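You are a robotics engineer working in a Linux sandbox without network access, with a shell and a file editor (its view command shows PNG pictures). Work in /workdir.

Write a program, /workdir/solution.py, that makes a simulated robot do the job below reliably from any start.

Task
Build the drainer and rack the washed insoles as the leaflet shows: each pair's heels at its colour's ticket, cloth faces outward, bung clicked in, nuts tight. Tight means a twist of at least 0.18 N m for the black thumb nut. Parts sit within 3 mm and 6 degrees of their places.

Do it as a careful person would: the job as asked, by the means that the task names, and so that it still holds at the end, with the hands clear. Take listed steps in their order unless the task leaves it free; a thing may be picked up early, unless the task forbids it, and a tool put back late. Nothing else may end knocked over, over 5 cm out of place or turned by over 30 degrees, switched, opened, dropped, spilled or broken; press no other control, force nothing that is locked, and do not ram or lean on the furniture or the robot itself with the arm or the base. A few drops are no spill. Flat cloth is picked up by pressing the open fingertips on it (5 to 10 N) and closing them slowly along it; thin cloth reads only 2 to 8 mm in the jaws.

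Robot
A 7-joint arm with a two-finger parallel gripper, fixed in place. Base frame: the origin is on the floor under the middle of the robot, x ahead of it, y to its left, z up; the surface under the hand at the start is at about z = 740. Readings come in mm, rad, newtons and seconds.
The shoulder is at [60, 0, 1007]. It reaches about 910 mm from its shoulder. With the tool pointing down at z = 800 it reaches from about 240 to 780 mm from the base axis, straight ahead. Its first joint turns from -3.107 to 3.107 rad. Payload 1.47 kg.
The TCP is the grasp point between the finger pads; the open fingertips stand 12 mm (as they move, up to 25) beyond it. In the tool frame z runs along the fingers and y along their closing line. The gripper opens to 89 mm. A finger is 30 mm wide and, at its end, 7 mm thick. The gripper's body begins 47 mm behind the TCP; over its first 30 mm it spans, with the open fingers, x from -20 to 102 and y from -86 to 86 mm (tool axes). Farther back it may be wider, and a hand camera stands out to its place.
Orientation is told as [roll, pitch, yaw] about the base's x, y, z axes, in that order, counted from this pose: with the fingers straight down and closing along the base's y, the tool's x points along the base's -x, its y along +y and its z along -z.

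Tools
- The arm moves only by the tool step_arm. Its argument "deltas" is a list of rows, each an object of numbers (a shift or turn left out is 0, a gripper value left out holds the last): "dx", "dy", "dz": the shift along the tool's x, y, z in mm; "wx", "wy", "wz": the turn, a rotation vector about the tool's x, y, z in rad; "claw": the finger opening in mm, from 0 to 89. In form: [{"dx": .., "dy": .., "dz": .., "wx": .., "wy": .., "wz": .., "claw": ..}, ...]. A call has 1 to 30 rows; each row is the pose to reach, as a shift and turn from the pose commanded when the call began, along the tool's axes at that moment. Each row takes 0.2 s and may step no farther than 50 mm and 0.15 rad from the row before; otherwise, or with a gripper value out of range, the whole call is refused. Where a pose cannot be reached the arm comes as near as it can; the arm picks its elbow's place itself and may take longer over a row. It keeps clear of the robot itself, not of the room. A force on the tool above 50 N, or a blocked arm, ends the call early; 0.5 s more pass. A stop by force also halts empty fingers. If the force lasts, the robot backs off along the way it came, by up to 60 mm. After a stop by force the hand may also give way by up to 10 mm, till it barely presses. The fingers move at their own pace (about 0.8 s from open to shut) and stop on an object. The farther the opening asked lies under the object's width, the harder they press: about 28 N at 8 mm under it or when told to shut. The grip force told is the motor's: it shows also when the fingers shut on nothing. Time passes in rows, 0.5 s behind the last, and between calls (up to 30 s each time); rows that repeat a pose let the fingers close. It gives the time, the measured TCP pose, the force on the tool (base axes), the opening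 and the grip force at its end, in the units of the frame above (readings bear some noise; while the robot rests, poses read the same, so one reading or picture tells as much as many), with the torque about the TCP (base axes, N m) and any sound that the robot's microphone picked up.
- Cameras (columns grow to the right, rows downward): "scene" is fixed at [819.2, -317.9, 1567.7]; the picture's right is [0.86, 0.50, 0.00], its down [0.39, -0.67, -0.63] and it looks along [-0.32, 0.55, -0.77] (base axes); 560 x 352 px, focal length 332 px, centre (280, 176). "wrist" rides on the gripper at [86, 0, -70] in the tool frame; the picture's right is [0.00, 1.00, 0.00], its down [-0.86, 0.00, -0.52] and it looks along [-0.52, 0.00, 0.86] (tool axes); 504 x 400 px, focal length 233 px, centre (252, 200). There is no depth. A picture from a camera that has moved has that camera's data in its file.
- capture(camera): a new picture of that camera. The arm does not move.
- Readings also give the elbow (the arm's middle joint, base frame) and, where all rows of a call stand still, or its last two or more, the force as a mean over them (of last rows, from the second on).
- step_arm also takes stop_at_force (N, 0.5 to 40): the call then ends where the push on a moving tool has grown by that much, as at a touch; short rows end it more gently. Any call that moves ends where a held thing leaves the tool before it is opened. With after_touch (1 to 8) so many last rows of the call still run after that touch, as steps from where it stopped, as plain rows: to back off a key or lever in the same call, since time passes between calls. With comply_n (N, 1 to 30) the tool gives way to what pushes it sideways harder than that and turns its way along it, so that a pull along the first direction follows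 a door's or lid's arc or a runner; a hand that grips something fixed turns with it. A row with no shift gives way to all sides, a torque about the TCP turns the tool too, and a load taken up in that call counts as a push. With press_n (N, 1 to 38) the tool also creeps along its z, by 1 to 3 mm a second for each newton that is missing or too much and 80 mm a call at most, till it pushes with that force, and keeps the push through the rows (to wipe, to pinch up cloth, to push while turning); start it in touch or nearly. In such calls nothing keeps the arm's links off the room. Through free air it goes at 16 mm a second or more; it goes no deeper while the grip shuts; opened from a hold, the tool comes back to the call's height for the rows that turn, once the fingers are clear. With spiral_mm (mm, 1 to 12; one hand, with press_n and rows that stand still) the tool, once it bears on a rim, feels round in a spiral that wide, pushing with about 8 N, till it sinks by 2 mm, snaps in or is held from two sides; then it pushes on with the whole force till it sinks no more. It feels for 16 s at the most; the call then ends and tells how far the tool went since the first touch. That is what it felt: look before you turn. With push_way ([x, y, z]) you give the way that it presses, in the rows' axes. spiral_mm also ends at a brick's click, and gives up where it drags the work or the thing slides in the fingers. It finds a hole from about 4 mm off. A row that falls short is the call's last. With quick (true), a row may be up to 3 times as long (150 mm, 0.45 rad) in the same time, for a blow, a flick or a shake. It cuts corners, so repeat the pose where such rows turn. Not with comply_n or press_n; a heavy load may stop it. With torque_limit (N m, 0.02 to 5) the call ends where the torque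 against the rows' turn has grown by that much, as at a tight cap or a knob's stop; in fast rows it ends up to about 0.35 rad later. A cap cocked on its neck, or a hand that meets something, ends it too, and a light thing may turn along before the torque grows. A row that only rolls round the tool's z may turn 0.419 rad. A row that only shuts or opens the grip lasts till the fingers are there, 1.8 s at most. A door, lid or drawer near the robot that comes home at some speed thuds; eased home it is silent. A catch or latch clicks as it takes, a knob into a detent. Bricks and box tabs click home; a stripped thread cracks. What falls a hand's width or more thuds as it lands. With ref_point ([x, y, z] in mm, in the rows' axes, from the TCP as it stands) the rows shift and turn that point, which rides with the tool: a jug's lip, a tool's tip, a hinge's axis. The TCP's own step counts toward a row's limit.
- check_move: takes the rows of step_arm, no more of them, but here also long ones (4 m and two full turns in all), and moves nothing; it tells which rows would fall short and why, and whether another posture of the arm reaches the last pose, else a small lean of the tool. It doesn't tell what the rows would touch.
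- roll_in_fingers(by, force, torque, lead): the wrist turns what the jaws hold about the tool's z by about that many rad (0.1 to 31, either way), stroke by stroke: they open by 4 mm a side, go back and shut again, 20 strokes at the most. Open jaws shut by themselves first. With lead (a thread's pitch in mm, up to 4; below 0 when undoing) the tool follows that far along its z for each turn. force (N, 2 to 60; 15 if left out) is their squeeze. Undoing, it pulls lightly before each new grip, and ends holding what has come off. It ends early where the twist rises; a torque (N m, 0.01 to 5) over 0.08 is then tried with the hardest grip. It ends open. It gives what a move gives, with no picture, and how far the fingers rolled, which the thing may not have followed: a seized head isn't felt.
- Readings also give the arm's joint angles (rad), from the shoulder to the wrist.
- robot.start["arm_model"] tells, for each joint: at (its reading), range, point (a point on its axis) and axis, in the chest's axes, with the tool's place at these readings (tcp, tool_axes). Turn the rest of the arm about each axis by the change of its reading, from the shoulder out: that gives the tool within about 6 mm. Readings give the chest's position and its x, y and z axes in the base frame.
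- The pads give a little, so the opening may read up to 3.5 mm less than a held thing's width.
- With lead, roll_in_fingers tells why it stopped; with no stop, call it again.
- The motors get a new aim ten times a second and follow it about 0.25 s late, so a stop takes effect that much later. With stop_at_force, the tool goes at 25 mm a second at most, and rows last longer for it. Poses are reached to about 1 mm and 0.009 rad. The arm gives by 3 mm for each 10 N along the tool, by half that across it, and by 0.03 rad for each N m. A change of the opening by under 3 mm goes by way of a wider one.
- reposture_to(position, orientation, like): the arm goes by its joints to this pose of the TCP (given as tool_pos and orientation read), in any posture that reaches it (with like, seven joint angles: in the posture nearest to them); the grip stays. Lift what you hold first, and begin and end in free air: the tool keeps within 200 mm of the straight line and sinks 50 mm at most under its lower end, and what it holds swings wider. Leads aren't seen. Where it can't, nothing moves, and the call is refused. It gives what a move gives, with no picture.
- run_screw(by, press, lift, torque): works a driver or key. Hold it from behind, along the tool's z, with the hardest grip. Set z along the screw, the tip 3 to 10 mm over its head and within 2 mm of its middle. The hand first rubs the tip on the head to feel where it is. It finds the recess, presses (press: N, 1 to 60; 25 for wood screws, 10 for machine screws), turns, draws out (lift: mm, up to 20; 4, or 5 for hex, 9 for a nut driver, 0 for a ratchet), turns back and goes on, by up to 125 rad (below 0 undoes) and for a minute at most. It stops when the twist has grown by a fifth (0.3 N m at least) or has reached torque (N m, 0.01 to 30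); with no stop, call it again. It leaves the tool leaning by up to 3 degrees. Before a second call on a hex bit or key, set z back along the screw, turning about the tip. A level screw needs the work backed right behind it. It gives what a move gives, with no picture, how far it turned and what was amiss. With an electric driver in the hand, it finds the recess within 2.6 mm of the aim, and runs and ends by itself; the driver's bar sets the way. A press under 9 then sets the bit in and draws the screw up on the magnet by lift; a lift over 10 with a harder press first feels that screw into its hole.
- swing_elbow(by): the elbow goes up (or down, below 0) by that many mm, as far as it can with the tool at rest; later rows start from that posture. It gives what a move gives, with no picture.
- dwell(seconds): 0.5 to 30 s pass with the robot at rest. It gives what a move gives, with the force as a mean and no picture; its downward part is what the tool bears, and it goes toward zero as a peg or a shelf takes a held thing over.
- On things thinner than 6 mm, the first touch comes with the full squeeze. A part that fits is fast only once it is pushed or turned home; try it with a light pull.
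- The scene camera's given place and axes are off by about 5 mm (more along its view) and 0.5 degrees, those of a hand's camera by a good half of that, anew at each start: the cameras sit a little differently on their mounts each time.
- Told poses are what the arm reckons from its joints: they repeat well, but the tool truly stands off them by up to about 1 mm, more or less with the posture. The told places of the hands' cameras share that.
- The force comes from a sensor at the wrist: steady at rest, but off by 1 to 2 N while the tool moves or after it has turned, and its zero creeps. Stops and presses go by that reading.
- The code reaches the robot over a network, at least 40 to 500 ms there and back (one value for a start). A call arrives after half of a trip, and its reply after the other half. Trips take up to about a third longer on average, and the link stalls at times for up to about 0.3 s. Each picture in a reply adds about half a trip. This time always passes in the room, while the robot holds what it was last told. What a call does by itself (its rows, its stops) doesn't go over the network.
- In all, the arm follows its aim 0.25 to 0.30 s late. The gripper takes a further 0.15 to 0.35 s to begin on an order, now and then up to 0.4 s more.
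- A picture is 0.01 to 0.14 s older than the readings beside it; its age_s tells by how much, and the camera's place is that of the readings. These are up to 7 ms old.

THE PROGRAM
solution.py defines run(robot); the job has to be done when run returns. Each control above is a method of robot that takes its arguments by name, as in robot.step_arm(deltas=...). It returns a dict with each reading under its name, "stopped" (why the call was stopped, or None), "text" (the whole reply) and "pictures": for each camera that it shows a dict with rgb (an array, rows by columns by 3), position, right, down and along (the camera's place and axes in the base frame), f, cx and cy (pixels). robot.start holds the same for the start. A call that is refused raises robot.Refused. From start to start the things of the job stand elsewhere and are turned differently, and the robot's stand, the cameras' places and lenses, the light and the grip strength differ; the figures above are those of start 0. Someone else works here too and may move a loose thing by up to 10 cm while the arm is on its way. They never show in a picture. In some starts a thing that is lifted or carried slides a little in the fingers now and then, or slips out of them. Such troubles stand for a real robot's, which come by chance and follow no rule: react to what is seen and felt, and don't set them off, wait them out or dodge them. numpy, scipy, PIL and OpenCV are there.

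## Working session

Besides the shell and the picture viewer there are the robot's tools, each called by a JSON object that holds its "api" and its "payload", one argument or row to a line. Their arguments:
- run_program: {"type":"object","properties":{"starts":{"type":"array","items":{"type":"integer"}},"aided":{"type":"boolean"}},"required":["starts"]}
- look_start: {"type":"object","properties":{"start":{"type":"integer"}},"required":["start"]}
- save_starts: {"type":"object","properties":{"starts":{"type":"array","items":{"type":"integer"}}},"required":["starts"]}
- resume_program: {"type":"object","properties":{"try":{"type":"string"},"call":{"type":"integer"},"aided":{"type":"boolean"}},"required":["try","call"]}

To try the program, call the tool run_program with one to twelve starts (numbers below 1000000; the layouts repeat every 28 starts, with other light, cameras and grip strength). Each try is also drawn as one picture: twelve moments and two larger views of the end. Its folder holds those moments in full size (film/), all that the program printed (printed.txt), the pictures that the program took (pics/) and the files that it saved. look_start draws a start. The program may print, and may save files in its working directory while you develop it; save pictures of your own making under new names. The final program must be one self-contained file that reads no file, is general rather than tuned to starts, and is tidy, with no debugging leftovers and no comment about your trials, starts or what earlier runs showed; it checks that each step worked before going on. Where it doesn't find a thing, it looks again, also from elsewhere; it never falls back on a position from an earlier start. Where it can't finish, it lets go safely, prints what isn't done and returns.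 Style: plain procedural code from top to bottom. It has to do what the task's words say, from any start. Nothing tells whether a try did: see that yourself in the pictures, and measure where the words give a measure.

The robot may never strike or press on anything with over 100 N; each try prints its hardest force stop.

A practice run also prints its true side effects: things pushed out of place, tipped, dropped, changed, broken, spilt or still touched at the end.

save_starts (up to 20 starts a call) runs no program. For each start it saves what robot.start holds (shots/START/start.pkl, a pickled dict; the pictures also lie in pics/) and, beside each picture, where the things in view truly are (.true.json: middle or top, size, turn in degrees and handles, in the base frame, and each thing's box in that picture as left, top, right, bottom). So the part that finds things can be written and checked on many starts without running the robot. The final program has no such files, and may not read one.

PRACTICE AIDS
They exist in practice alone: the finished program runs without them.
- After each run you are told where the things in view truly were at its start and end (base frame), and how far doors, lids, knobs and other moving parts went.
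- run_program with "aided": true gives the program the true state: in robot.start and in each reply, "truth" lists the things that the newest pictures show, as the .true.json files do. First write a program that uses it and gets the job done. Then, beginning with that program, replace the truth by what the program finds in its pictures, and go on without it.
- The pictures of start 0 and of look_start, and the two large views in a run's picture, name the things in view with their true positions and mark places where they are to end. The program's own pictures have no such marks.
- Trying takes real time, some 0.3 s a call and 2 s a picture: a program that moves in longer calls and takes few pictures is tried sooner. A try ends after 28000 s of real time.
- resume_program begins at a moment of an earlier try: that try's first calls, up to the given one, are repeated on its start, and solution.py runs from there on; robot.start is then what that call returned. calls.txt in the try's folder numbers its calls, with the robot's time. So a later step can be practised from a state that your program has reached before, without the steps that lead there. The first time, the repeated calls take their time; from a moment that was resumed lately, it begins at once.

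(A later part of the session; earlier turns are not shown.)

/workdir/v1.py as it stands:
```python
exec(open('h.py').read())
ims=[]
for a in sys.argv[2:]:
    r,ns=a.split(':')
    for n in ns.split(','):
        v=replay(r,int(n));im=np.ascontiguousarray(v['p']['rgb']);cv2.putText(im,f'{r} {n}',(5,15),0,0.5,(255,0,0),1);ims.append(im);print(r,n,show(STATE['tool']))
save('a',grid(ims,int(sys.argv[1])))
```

```bash
cd /workdir && cat src/g_job.py src/h_track.py; cat dev.py x5.py build.sh K L
```

```text
# ---------------------------------------------------------------- the first look round

def first_of(kind):
    return next(item for item in THINGS if item['kind'] == kind)


def sweep(bearings, radius, height, pitch):
    bearings = bearings - max(bearings.max() - MAST, 0)
    return [look_from(tool_at((*(SHOULDER[:2] + radius * np.array([np.cos(bearing), np.sin(bearing)])),
                               STATE['table'] + height), bearing, pitch)) for bearing in bearings]


def seek(item, views):
    """Search the whole table for a thing, looking again from elsewhere where the views don't show it."""
    ahead = STATE['ahead']
    centre = SHOULDER + 400 * np.array([np.cos(ahead), np.sin(ahead), 0])
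    for radius in (430, 580, None):
        score = search(item, views, centre, 760)
        dev('found', item['kind'], score, show(item['pose']), item['pose'][2, 2]) #DEV
        if score > 0.13:
            return
        if radius:
            views += sweep(ahead + np.linspace(-1.3, 1.1, 7), radius, 290, 0.5)
    raise LookupError(f"no {item['kind']} was found")


def find(kind, views):
    item = model(kind)
    seek(item, views)
    THINGS.append(item)
    return item


def calibrate(pan, views):
    """Find how the camera sits on the hand, and which way the pan faces, from views with the hand turned all round."""
    bearing, close, mount, tried = bearing_of(pan['pose'][:3, 3]), [], STATE['mount'], []
    for headings, out, height in (((2.2, 0.75, -0.75, -2.2), 70, 240), ((-2.36, -0.79, 0.79, 2.36), 0, 145)):
        for heading in np.add(bearing, headings):
            close.append(look_from(pose(*pan['pose'][:3, 3], heading) @ tool_at((out, 0, height), 0)))
        fit(pan, close, (6, 4))
    for frame in (pan['pose'], pan['pose'] @ pose(yaw=np.pi)):
        pan['pose'], STATE['mount'] = frame, mount
        score = fit(pan, close + best_views(pan, views), (6, 6, 4, 2, 1.5), (30, 30, 0.1, 1e-4, 1e-4, 0.3),
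                    mount_slack=(3, 3, 3, 0.006, 0.006, 0.006))
        slots, bars = (colours_at(pan, close, lattice(np.add(SLOTS, x), [SLOT_Y], [RAIL + 0.1])) for x in (0, 28))
        tried.append((score + np.log(bars.mean() / slots.mean()), pan['pose'], STATE['mount']))
    _, frame, STATE['mount'] = max(tried, key=lambda entry: entry[0])
    pan['pose'], STATE['table'] = pose(*frame[:3, 3], yaw_of(frame)), frame[2, 3]
    dev('calibrated', [t[0] for t in tried], show(pan['pose']), STATE['mount'][:3, 3]) #DEV


def look_into(tub):
    views = [look_from(tub['pose'] @ tool_at((-60, y, 240), 0, 0.35)) for y in (150, 0, -150)]
    fit(tub, views, (3, 2))
    return views


def survey():
    """Find every thing of the job."""
    STATE['ahead'] = ahead = bearing_of(STATE['tool'][:3, 3])
    views = sweep(ahead + np.linspace(-0.9, 0.7, 5), 470, 390, 0.45)
    balance_colours(views)
    pan = find('pan', views)
    STATE['ahead'] = ahead = bearing_of(pan['pose'][:3, 3])
    views += sweep(ahead + np.array([-0.65, -0.2, 0.25]), 520, 340, 0.8)
    calibrate(pan, views)
    for kind in ('leaflet', 'tub', 'stand'):
        holder = find(kind, views)
    THINGS.extend(dict(model('post'), pose=holder['pose'] @ pose(x, 0, 10), base=holder) for x in (-30, 30))
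    for kind in ('strip', 'handle', 'bung', 'block', 'comb', 'comb', 'nut', 'nut'):
        find(kind, views)
    bung, block, tub, strip = map(first_of, ('bung', 'block', 'tub', 'strip'))
    if norm(bung['pose'][:2, 3] - block['pose'][:2, 3]) < 15:
        bung.update(pose=raised(block['pose'], 7), base=block)
    close = look_into(tub)
    for insole in sort_by_colour('insole', tub, [pose(0, y, 8) for y in range(-98, 99, 28)], list(PAIRS) * 2, close):
        score = fit(insole, close, (4, 2), IN_SLOT, insole['pose'])
        insole['cloth'] = cloth_side(insole, close)
        dev('insole', insole['colour'], score, insole['cloth'], show(insole['pose'])) #DEV
    points = np.vstack([apply(item['pose'], item['points']) for item in THINGS])
    STATE['spread'] = cv2.convexHull(np.float32(points[points[:, 2] < STATE['table'] + 5, :2]))
    centre = strip['pose'][:3, 3]
    close = [look_from(tool_at(centre + (0, 0, 240), bearing_of(centre)))]
    fit(strip, close, (3, 2))
    tickets = sort_by_colour('ticket', strip, [pose(x, 0, 4) for x in (-66, -22, 22, 66)], list(PAIRS), close)
    dev('tickets', [(t['colour'], show(t['pose'])) for t in tickets], np.sort(STATE['costs'][:, :, 0])[:, :2].ravel()) #DEV


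# ---------------------------------------------------------------- keeping track of things

def overview(point, heights=(245, 330)):
    """A view from above of what lies round a point, from the first of the heights at which the hand has room."""
    outward, obstacles = (point - SHOULDER) * (1, 1, 0), obstacles_for(STATE['held'])
    pitch = np.clip((norm(outward) - 310) / 300, 0, 0.55)
    if STATE['held'] is None and STATE['opening'] < 80:
        climb()
        set_claw(89)
    for height in heights:
        place = SHOULDER[:2] + max(norm(outward) - 70 * pitch, 240) * unit(outward[:2])
        tool = within_reach(tool_at((*place, STATE['table'] + height), bearing_of(point), pitch))
        if visit_cost(tool, 89, obstacles, 0) < strain(tool) * 2 + 0.1:
            break
    return look_from(tool if STATE['held'] is None else way_up(tool, hang_of(tool))[-1])


def confirm(item, views, slack=None):
    """Refine the pose of a thing if the views show it there, and tell how well they do."""
    before = item['pose']
    score = fit(item, views, (6, 3, 2), *((slack, before) if slack else ()))
    if score < SEEN:
        set_pose(item, before)
    return score


def shift_since(item, before):
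    return norm(apply(item['pose'], item['points']) - apply(before, item['points']), axis=1).max()


def recheck(item, views):
    """Tell whether the views show a free-standing thing, and follow it if it has been moved."""
    before = item['pose']
    score, near = confirm(item, views), item['pose']
    if score < 0.45 or item['kind'] in ('comb', 'handle', 'strip'):
        if search(item, views, middle_of(item), 130) > 0.15 and agreement(item, views) > max(score + 0.02, SEEN):
            dev(' MOVED', item['kind'], score, STATE['tried'][0][2:], show(before), show(item['pose'])) #DEV
            score, near = agreement(item, views), item['pose']
    if item['kind'] != 'leaflet' and before[:3, 0] @ near[:3, 0] < 0:
        near = near @ pose(yaw=np.pi)
    set_pose(item, near)
    if shift_since(item, before) < 4:
        set_pose(item, before)
    if score < 0.45: dev(' weak', item['kind'], score) #DEV
    return score > SEEN


def views_round(point, offsets, heights=(245, 330)):
    """Views of a point from places that lie outward and leftward of it by the offsets."""
    return [overview(apply(pose(*point, bearing_of(point)), (*offset, 0)), heights) for offset in offsets]


def places_to_search(centre):
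    """The centre, then places all over the table, the nearest first."""
    places = [apply(pose(*SHOULDER[:2], centre[2], bearing), (radius, 0, 0))
              for radius in (380, 600) for bearing in STATE['ahead'] + np.arange(-1.2, 1.2, 200 / radius)]
    places = [place for place in places if inland(place) > -40 and bearing_of(place) < MAST - 0.25]
    return [centre] + sorted(places, key=lambda place: norm(place - centre))


def trace(part):
    """Find a loose part wherever and however it has come to lie; return the views of its surroundings."""
    before, centre, length, count = part['pose'], middle_of(part), size_of(part).max(), len(THINGS)
    heights, best = (100, 150, 245, 330) if length < 50 else (200, 245, 330), (0, before, [], [])
    try:
        for number, place in enumerate(places_to_search(centre)):
            wide = views_round(place, [(0, 0), (0, -130), (0, 130)])
            part['pose'] = pose(*place - centre) @ before
            if search_freely(part, wide, 140 + length / 3) > 0.4 and inland(middle_of(part)) > -150:
                dev(' trace', place[:2], STATE['tried'][0][3:], middle_of(part)) #DEV
                close = views_round(middle_of(part), [(0, -90), (0, 90), (-70, 0)], heights)
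                score = search_freely(part, close + wide[:1], 20 + length / 2)
                dev(' close', STATE['tried'][0][3:], middle_of(part), part['pose'][2, :3]); dev_draw(close[-1], [part]) #DEV
                best = max(best, (score, part['pose'], close, wide), key=lambda entry: entry[0])
                # What looked like the part stands in the list for now, so that it is not found twice.
                THINGS.append(dict(model(part['kind'], part['colour']), pose=part['pose']))
            if best[0] > max(0.8 - 0.07 * number, 0.55):
                _, part['pose'], close, wide = best
                break
        else:
            raise LookupError(f"the {part['colour']} {part['kind']} was not found again")
    finally:
        del THINGS[count:]
    set_top_end(part, close, before)
    return wide


def find_again(item):
    """Look for a standing thing from both sides of its place, then all over the table."""
    views = views_round(middle_of(item), [(0, -130), (0, 130)])
    if not recheck(item, views):
        seek(item, sweep(STATE['ahead'] + np.linspace(-1.1, 0.9, 6), 500, 290, 0.5))
        views = [overview(middle_of(item))]
        if not recheck(item, views):
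            raise RuntimeError(f"the {item['kind']} was not found again")
    return views


def locate(part, disturbed=False):
    """Look whether a part, and what stands near it, is still in its place; find it again if not."""
    holder = part['base'] or part
    before, loose = holder['pose'], holder['kind'] in ENTRY
    if on_end(part) and not disturbed:
        return
    views = [] if loose and (disturbed or part['kind'] == 'bung') else [overview(middle_of(part))]
    if not (views and recheck(holder, views)):
        views = trace(part) if loose else find_again(holder)
    for item in others_than(holder):
        near = norm((apply(item['pose'], item['points']) - middle_of(part))[:, :2], axis=1).min()
        if item['base'] is None and item is not STATE['held'] and near < 200:
            recheck(item, views)
    if holder['kind'] == 'tub' and shift_since(holder, before) > 1:
        views = look_into(holder)
        for insole in [item for item in THINGS if item['base'] is holder]:
            confirm(insole, views, IN_SLOT)




import pickle,re,time,traceback
np.set_printoptions(suppress=True,precision=2,linewidth=190)
DEV=dict(log=[],looks=[],calls=0,t=0)
def show(f): return f'{f[0,3]:.1f} {f[1,3]:.1f} {f[2,3]:.1f} {np.degrees(yaw_of(f)):.2f}'
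def fmt(a):
    if isinstance(a,(float,np.floating)): return f'{a:.2f}'
    if isinstance(a,(tuple,list)): return '('+' '.join(map(fmt,a))+')'
    return re.sub(r'\s+',' ',str(a)) if isinstance(a,np.ndarray) else str(a)
def dev(*a): DEV['log'].append(f"{DEV['calls']:4d} {len(DEV['looks']):3d} {DEV['t']:4.0f} "+' '.join(map(fmt,a)))
def dev_note(r):
    DEV['calls']+=1;DEV['t']=r['t']
    extra=[l for l in r['text'].split('\n') if l and not re.match(r'(t|tool_pos|orientation|ft_force|wrist_torque|gripper_width|grasp_force|joint angles|elbow|chest position|chest axes|mean force|joints allow|stops so far)\b.*:',l)]
    if extra or r.get('stopped'): dev('    >',(str(r.get('stopped'))+' | '+' / '.join(l for l in extra if not r.get('stopped') or r['stopped'] not in l)).replace('the force on the tool changed by as much as was asked; the commanded pose now lies on the row\'s line, as far along as the tool got','TOUCH')[:400])
def dev_look():
    DEV['calls']+=1
    DEV['looks'].append(dict({k:STATE.get(k) for k in('tool','opening','mount','table','gain','in_hand','ahead','width','spread')},held=[t is STATE['held'] for t in THINGS],things=[{k:(v if k!='base' else ([i for i,o in enumerate(THINGS) if o is v]+[None])[0]) for k,v in t.items() if k not in('solids','edges','points','home')} for t in THINGS]))
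def dev_draw(v,things,k=2):
    im=cv2.resize(np.uint8(np.clip(v['soft'],0,255)),None,fx=k,fy=k,interpolation=cv2.INTER_CUBIC)
    for t in things:
        e=seen_edges(v,t)
        for q,c in zip(project(v,apply(t['pose'],e[0])),e[2]): cv2.circle(im,tuple(np.int32((q+.5)*k)),1,(255,0,0) if norm(c)>105 else (0,0,255),-1)
    cv2.imwrite(f"o{len(DEV['looks']):03d}.jpg",im[:,:,::-1])
_run=run
def run(robot):
    try: _run(robot)
    except Exception as e: dev('CRASH',traceback.format_exc());print('CRASH',repr(e)[:200])
    finally:
        dev('END cpu',time.process_time());open('log.txt','w').write('\n'.join(DEV['log'])+'\n');pickle.dump(DEV['looks'],open('looks.pkl','wb'))

def dev_carry(path): return path

# test of the recoveries: drop parts once on the way
def look():
    note(STATE['robot'].dwell(seconds=0.5));check_grip()
    r=STATE['robot'].capture(camera='wrist');picture=r['pictures']['wrist']
    if STATE['held'] is not None: STATE['held']['pose']=STATE['tool']@STATE['in_hand']
    dev_look();DEV['looks'][-1]['truth']=DEV['truth']=r.get('truth')
    return view_of(picture,STATE['tool'],STATE['opening'])
def dev_carry(path):
    if not DEV.get('drop'): return path
    DEV['drop']=False
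    part=STATE['held'];k=int(DEV['rng'].integers(1,max(2,int(len(path)*0.85))))
    follow(path[:k]);part['pose']=STATE['tool']@STATE['in_hand'];STATE['held']=None
    follow(path[k:k+3],claw=STATE['width']+12)
    dev('DROP',k,len(path),middle_of(part))
    raise RuntimeError('dropped')
_trace=trace
def trace(part):
    v=_trace(part);tr=DEV['truth'];tr=tr if isinstance(tr,list) else sum(tr.values(),[])
    T=[t for t in tr if part['kind'] in t['name'] and (part['colour'] in t['name'] or part['kind'] not in('ticket','insole')) and not(part['kind']=='handle' and 'post' in t['name'])]
    if T:
        t=min(T,key=lambda t:norm(middle_of(part)-t['centre']));dev(' ERR',np.round(middle_of(part)-t['centre']),int(np.degrees(np.arccos(min(1,part['pose'][2,2])))),t.get('tilt'))
    return v
_install=install
_print=print
def print(*a):
    if not a[0].startswith(('Trouble','The drainer')): _print(*a)
def install(part,seat):
    if 'rng' not in DEV:
        seed=int(abs(STATE['robot'].start['pictures']['wrist']['rgb'].astype(int).sum()));DEV.update(rng=np.random.default_rng(seed),step=-1,mode=seed%len(MODES))
    DEV['step']+=1
    todo=MODES[DEV['mode']]
    if DEV.get('fails',0)>=2 or DEV['step']>=todo['end'] or DEV['step'] in todo.get('skip',()): return True
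    DEV['drop']=DEV['step'] in todo['drop']
    try: ok=_install(part,seat)
    except LookupError as e: dev(' GAVE UP',e);ok=False
    if not ok:
        _print('FAILED',part['colour'],part['kind']);dev(' FAILED');clear_hand();DEV['fails']=DEV.get('fails',0)+1
    return True
MODES=[dict(drop=range(15,20),skip=(0,),end=20)]
ATTEMPTS=7
#!/bin/bash
cd /workdir
if [ "$1" = final ]; then cat src/*.py | grep -v '#DEV' > solution.py; else cat src/*.py dev.py $1 > solution.py; fi
python -c "import ast;ast.parse(open('solution.py').read())" && wc -l solution.py
#!/usr/bin/env python
import sys,re
t=open(f'/workdir/runs/{sys.argv[1]}/log.txt').read();o=''
for l in t.split('\n'):
    w=l.split(None,3)
    if len(w)<4: continue
    b=w[3]
    if not b.startswith(('STEP','CRASH','DROP','close','ERR','FETCH','NUDGE','TROUBLE','GAVE','FAILED','home','gripped','set down','placed')+tuple(sys.argv[4:])) or b=='TROUBLE dropped': continue
    b=re.sub(r'\[ ','[',b).replace(' ]',']');b=re.sub(r'(\d\d)\.\d+',r'\1',b);b=re.sub(r'-?0\.(?=[ \]])','0',b);b=b.replace('TROUBLE ','!').replace('gripped','g')
    if b.startswith('close'): b=f'#{w[1]} '+b[6:].split(')')[0].split()[-1]
    if b.startswith('FETCH'): b='F'+b.split()[5]
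    if b.startswith('DROP'): b='D'
    if b.startswith('ERR'):
        v=[float(x) for x in re.findall(r'-?[\d.]+',b)];b=f'e{max(map(abs,v[:3])):.0f} t{v[3]:.0f}'+(f'/{v[4]:.0f}' if len(v)>4 and abs(v[3]-v[4])>3 else '')
    if b.startswith('placed'): b='placed'+b[6:11]
    b=b.replace('the fingers ','').replace('it is ','').replace('set down','sd').replace('did not get hold of it','no hold')
    if b.startswith('STEP'): b=' '.join(b.split()[1:3])
    o+=('\n'+w[0]+' ' if w[3].startswith(('STEP','CRASH')) else '; ')+b
for l in o.split('\n'):
    if len(sys.argv)<3 or re.search(sys.argv[2],l): print(l[:int(sys.argv[3]) if len(sys.argv)>3 else 600])
#!/usr/bin/env python
import sys,re
t=open(f'/workdir/runs/{sys.argv[1]}/log.txt').read()
o=''
for l in t.split('\n'):
    b=l[14:].strip()
    if 'settle' in l or 'as much as was asked' in l or re.search(r'TOUCH \| *$',l) or b.startswith(('lifted','gripped')) and len(sys.argv)<5: continue
    b=re.sub(r'\[ ','[',b).replace(' ]',']').replace('-0. ','0 ').replace('the tool went since the first touch','went').replace('it sank and bears again, or is held from two sides; the commanded pose is now the measured one','SANK')
    b=re.sub(r'^pan (\S+) .*',r'pan \1',b)
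    o+=('\n'+l[:14] if b.startswith(('STEP','CRASH','END')) else '; ')+b
for l in o.split('\n'):
    if len(sys.argv)<3 or re.search(sys.argv[2],l): print(l[:int(sys.argv[3]) if len(sys.argv)>3 else 1500])
```

```bash
cd /workdir && ./K 026_start143 . 300; ./L 026_start143 'post|handle' 1500; ls runs/026_start143; cat runs/026_start143/printed.txt | tail -20
```

```text
75 red bung
75 white comb; g 14; home -0.10; placed 0.66
101 white comb; g 14; home 3.31; placed 0.42
133 grey ticket; g 6.10; home -0.40; placed 0.80
160 blue ticket; g 6.10; home -0.19; placed 0.79
186 orange ticket; g 6.10; home 0.01; placed 0.78
212 purple ticket; g 6.10; home 0.01; placed 0.72
238 grey insole; g 5.60; home 0.76; placed 0.56
269 grey insole; g 5.60; home 4.01; placed 0.54
298 blue insole; g 5.60; home 6.73; placed 0.42
331 blue insole; g 5.60; home 8.81; placed 0.35; g 5.60; home 0.12; placed 0.48
387 orange insole; g 5.60; home 11; placed 0.30
416 orange insole; g 5.60; home 14; placed 0.39; g 5.60; home 0.28; placed 0.44
471 purple insole; g 5.60; home 17; placed 0.29; #93 1.07; e1 t8; g 5.60; home 16; placed 0.33
550 purple insole; g 5.60; home 19; placed 0.43
579 black post; g 17; D; #110 1.44; F1.00; g 17; sd 0.50; g 17; home -0.29; placed 0.82
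675 black post; g 17; D; #123 1.45; g 17; home 0.02; placed 0.89
745 teal handle; g 25; D; #134 1.04; e1 t5; g 26; home -0.65; placed 0.56
835 black nut; g 26; D; #145 1.34; g 26; home -0.36
978 black nut; g 26; D; #155 1.38; g 26; home 1.02
; found pan 0.47 406.9 293.7 740.0 -43.64 1.00; calibrated (1.55 0.62) 408.9 289.6 740.1 -44.01 [86.55 1.06 -69.4]; found leaflet 0.26 654.3 526.6 740.1 61.15 1.00; found tub 0.53 253.0 586.2 740.1 55.15 1.00; found stand 0.60 694.2 125.7 740.1 52.21 1.00; found strip 0.35 517.1 26.3 740.1 135.61 1.00; found handle 0.49 769.2 274.9 740.1 136.79 1.00; found bung 0.41 619.0 -90.9 740.1 172.40 1.00; found block 0.47 640.5 -47.8 740.1 137.09 1.00; found comb 0.66 617.0 180.0 740.1 48.58 1.00; found comb 0.63 644.0 149.8 740.1 45.12 1.00; found nut 0.66 655.8 26.3 740.1 133.07 1.00; found nut 0.65 714.6 37.9 740.1 133.07 1.00; insole blue 0.74 1.11 334.4 528.5 748.1 54.89; insole orange 0.83 -0.89 311.6 544.6 748.1 54.88; insole grey 0.81 0.21 288.9 560.6 748.1 54.86; insole purple 0.76 -1.17 266.1 577.1 748.1 54.91; insole orange 0.83 1.03 242.8 593.3 748.1 54.88; insole grey 0.79 -0.79 219.8 609.2 748.1 54.86; insole purple 0.81 0.74 197.3 625.4 748.1 54.83; insole blue 0.71 -1.77 174.2 641.1 748.1 54.84; tickets ((orange 563.4 -19.4 744.1 -44.54) (grey 532.1 11.4 744.1 135.46) (purple 500.7 42.3 744.1 -44.54) (blue 469.3 73.2 744.1 135.46)) [0.29 13.82 0.29 5.1 0.64 4.38 0.93 3.89]
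 579 102  986 STEP black post 675.8 102.0 750.1 52.21; weak bung 0.00; plan 0.33 ([0. 0. 129.5] 0.00 0); seen 0.85 [2.04 -0.37 -0.]; carry 24 [254 300 257 313] [219 209 209 254 259 264 324 328]; > None | heard: thud; DROP 10 24 [548.5 277.75 932.92]; TROUBLE dropped; split -4.35; split -0.17; split 6.03; split 10.12; split 3.06; split 5.83; split -3.13; split -1.39; split -2.04; trace [548.5 277.75] (0.90 0.74 1.42) [634.39 406.8 750.07]; close (0.83 0.77 1.44) [634.33 406.03 749.1] [0 1. 0.]; plan inf None; plan 3.28 ([0. 20.23 103.53] 1.50 -0.07); FETCH 185.2 379.9 740.1 86.76 1.00 [1. -0.06 0.07]; seen 0.66 [-0.01 0 0.51]; carry 39 [168] [110 129 137 158 194 209 215 213 199 144 144 144]; set down 0.50; plan 0.33 ([0. 0. 129.5] 0.00 0); seen 0.69 [-0.12 -1.27 -0.]; carry 12 [253] [209 194 324]; pan 0.73; felt -0.29 0.40 0; home -0.29; placed 0.82 [0.67 -0.22]
 675 115 1176 STEP black post 712.6 149.4 750.1 52.21; weak block 0.00; plan 0.40 ([0. 0. 129.5] 0.00 0); seen 0.86 [2.01 -0.62 -0.]; carry 14 [244 271] [219 209 209 324]; > None | heard: thud; DROP 10 14 [566.48 191.92 974.12]; TROUBLE dropped; split 15.24; split 2.74; split -3.65; split -3.78; split -3.18; split -3.18; split -2.77; trace [566.48 191.92] (0.87 0.66 1.37) [561.64 190.03 807.63]; close (0.87 0.77 1.45) [561.68 190.19 807.63] [0 0. 1.]; plan 0.46 ([0. 0. 129.5] 0.00 0); seen 0.75 [0.02 0.1 -0.]; carry 8 [296] [209 325]; pan 0.76; felt 0.02 0.40 0; home 0.02; placed 0.89 [-0.61 -0.01]
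 745 126 1297 STEP teal handle 769.2 274.9 740.1 136.79; plan 2.10 ([10.84 0 30.89] 0.70 0); seen 0.80 [-0.23 -0.71 0.36]; carry 36 [188 203 226] [50 95 123 150 172 183 185 240 240 236 234 234]; DROP 24 36 [532.51 247.44 956.19]; TROUBLE dropped; split 0.64; split -3.19; split 6.78; trace [532.51 247.44] (0.60 0.53 1.02) [604.77 376.92 759.12]; close (0.62 0.54 1.04) [604.58 376.83 759.37] [0.09 0. 1.]; ERR [1. 0 -1.] 5 6; plan 0.44 ([0. 0. 27.14] 0.00 0); seen 0.60 [0.54 0.16 0.28]; carry 24 [178 179 209 220] [60 148 155 157 161 220 225 226]; pan 0.49; eased -0.65 [-0.7 -0.1 0.7] [-0.15 -0.13 -0.05]; home -0.65; placed 0.56 [1.89 -0.77]
calls.txt
film
film.png
log.txt
looks.pkl
o022.jpg
o023.jpg
o024.jpg
o026.jpg
o027.jpg
o028.jpg
o030.jpg
o031.jpg
o032.jpg
o034.jpg
o035.jpg
o036.jpg
o038.jpg
o039.jpg
o040.jpg
o042.jpg
o043.jpg
o044.jpg
o046.jpg
o047.jpg
o049.jpg
o051.jpg
o052.jpg
o054.jpg
o056.jpg
o057.jpg
o059.jpg
o061.jpg
o062.jpg
o064.jpg
o065.jpg
o066.jpg
o068.jpg
o070.jpg
o071.jpg
o073.jpg
o075.jpg
o076.jpg
o078.jpg
o079.jpg
o080.jpg
o082.jpg
o084.jpg
o085.jpg
o087.jpg
o093.jpg
o094.jpg
o095.jpg
o097.jpg
o099.jpg
o100.jpg
o102.jpg
o104.jpg
o110.jpg
o111.jpg
o113.jpg
o114.jpg
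o115.jpg
o117.jpg
o123.jpg
o124.jpg
o125.jpg
o126.jpg
o128.jpg
o134.jpg
o135.jpg
o136.jpg
o137.jpg
o139.jpg
o145.jpg
o146.jpg
o147.jpg
o149.jpg
o155.jpg
o156.jpg
o157.jpg
pics
printed.txt
solution.py
```

```bash
cd /workdir && sed -n '/STEP white comb/,/STEP grey ticket/p' runs/026_start143/log.txt | cut -c1-220; python - <<'E'
import cv2,numpy as np
ims=[cv2.imread(f'runs/026_start143/o0{n}.jpg') for n in (26,27,28,24)]
im=np.vstack([np.hstack(ims[:2]),np.hstack(ims[2:])]);cv2.imwrite('v/a.png',cv2.resize(im,None,fx=.8,fy=.8,interpolation=cv2.INTER_AREA))
E
```

```text
  75  20  117 STEP white comb 617.0 180.0 740.1 48.58
  78  21  122  plan 0.13 ([ 0. 0. 47.5] 0.00 0)
  83  22  130  seen 0.79 [ 0.81 0.25 -0. ]
  85  22  135   settle [-0.31 0.03 0.2 ]
  86  22  137  gripped 14.10
  87  22  139   carry 20 [153 147 180 115 223] [ 67 102 102 102 102 102 102]
  88  22  148   settle carried [ 0.21 0.01 -0.22 0. 0.09 -0. -0.07]
  90  23  150  pan 0.78 408.9 289.9 740.1 -43.99
  92  23  152   settle [-0.18 -0.33 0.53 0.43 0.3 0.07]
  94  23  158     > stopped in row 6: TOUCH | 
  94  23  158  felt -0.10 0.40 0
  94  23  158  home -0.10
 101  24  169  placed 0.66 [0.41 0.52]
 101  24  169 STEP white comb 644.0 149.8 740.1 45.12
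 104  25  173  plan 2.21 ([-84. 0. 47.5] 0.00 0)
 108  26  181  seen 0.70 [ 1.74 -0.44 -0. ]
 110  26  186   settle [0.32 0.03 0.2 ]
 111  26  187  gripped 14.10
 112  26  188   carry 30 [217 219 224 168] [ 67 137 137 137 137 137 237 242]
 113  26  200   settle carried [-0.1 0. 0.1 -0. 0.01 0. -0.01]
 115  27  201  pan 0.65 408.9 289.3 740.1 -44.10
 117  27  204   settle [ 0.08 -0.03 -0.23 0.7 0.6 -0. ]
 118  27  205   settle [ 0.17 -0.01 -0.18 -0.65 -0.87 -1.1 ]
 119  27  206   settle [-0.65 0.07 0.05 -0.03 0.7 1.2 ]
 120  27  207   settle [ 0.44 -0.44 0.23 -0.38 -1.3 0. ]
 122  27  212     > stopped in row 16: TOUCH | 
 122  27  212  felt 17.11 0.40 0
 124  27  214   settle [-0.3 -0.3 0.62 0.31 0.33 -0.3 ]
 125  27  217     > stopped in row 11: TOUCH | 
 126  27  219     > stopped in row 6: TOUCH | 
 126  27  219  felt 3.31 1.40 0
 126  27  219  home 3.31
 133  28  229  placed 0.42 [-0.55 -1.19]
 133  28  229 STEP grey ticket 532.1 11.4 744.1 135.46
```

View /workdir/v/a.png

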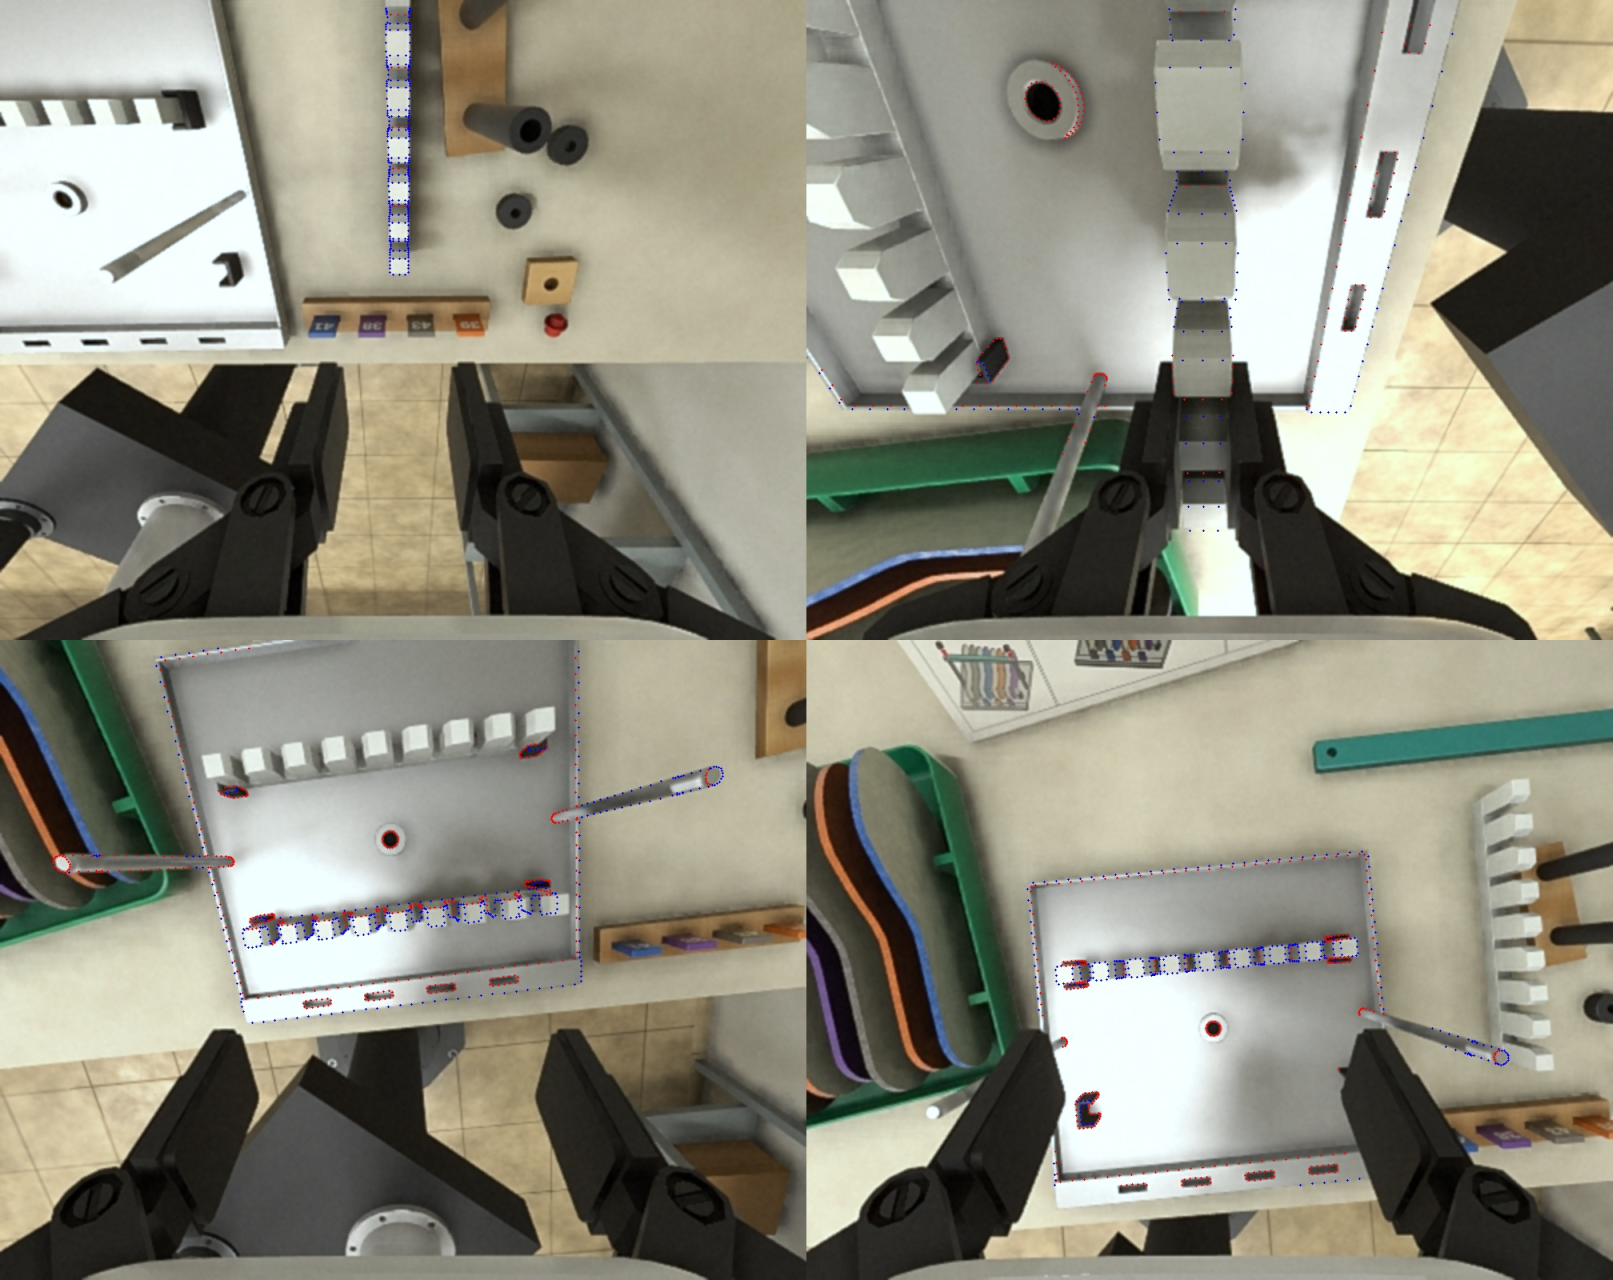

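```bash
cd /workdir && ./L 026_start139 'black nut' 2600 | tail -2 | head -1 | sed 's/; split [-0-9.]*//g'; echo; ./L 026_start140 'STEP black nut' 1200 | head -1| sed 's/; split [-0-9.]*//g'; python v1.py 3 026_start139:146,147,152 026_start140:146,147 026_start138:124
```

```text
 849 134 1300 STEP black nut 721.7 48.1 740.0 133.07; plan 0.01 ([0. 0. 27.58] 0.00 0); seen 0.83 [-0.38 -0.11 -0.]; carry 26 [142 137 177 206] [47 70 70 80 140 160 165 225]; DROP 13 26 [608.92 331.91 859.42]; TROUBLE dropped; trace [608.92 331.91] (0.77 0.76 1.38) [641.34 315.37 746.42]; close (0.75 0.78 1.36) [641.37 315.4 746.42] [0 0. 1.]; plan inf None; plan 2.59 ([0. 0. 27.58] 0.00 -0.14); FETCH 666.0 205.9 740.0 18.77 1.00 [0. 0. -1.]; seen 0.77 [0.54 -0.08 -0.]; carry 27 [79 87 128 182] [49 103 88 82 72 71 71 71 70]; set down 3.56; plan 0.00 ([0. 0. 27.58] 0.00 0); seen 0.81 [0.02 -0.32 -0.]; carry 21 [163 158 190 210] [47 80 145 150 165 220 226]; pan 0.75; felt -5.59 0.40 0; home -5.59; stroke 0.00 1.30; TROUBLE it turns without getting tight, so it will be tried the other way up; plan inf None; plan 5 None; plan 1.42 ([0. 18.03 -13.88] 0.64 0.00); FETCH 533.7 106.4 753.5 -106.96 0.00 [-0.77 0.23 -0.6]; carry 29 [217 217 219] [201 224 224 224 224 224 229 229 190]; > None | heard: thud; TROUBLE it slipped out of the fingers; > stopped in row 1: the held thing left the tool; the commanded pose is now the measured one |; TROUBLE the way up was stopped; trace [527.47 108.65] (0.89 0.91 1.59) [526.64 129.08 746.42]; close (0.89 0.95 1.62) [526.43 128.98 746.42] [0. 0. 1.]; plan 0.69 ([1.92 -1.11 30.75] -0.28 0); seen 0.78 [0.22 -0.42 -0.]; carry 34 [228 234 230 228 224] [51 208 208 208 213 228]; pan 0.67; felt 0.80 0.40 0; home 0.80; FAILED

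 824 139 1489 STEP black nut 749.3 75.7 740.0 133.07; plan 0.01 ([0. 0. 27.58] 0.00 0); seen 0.85 [-0.34 0.01 -0.]; carry 27 [128 128 141 148] [47 70 70 95 150 215 226]; DROP 16 27 [581.05 284.02 869.75]; TROUBLE dropped; trace [581.05 284.02] (0.44 0.48 0.77) [543.87 297.33 793.98]; close (0.74 0.58 1.22) [541.9 295.16 761.47] [0. 1. 0.]; plan inf None; plan 5 None; plan 5 None; plan inf None; plan inf None; GAVE UP no way to grip the black nut was found; FAILED
026_start139 146 329.3 395.8 966.7 58.2
026_start139 147 490.1 99.9 984.6 13.2
026_start139 152 435.4 104.5 890.2 15.3
026_start140 146 467.1 350.8 985.2 40.8
026_start140 147 451.9 240.9 984.9 31.8
026_start138 124 379.2 73.3 939.9 12.9
```

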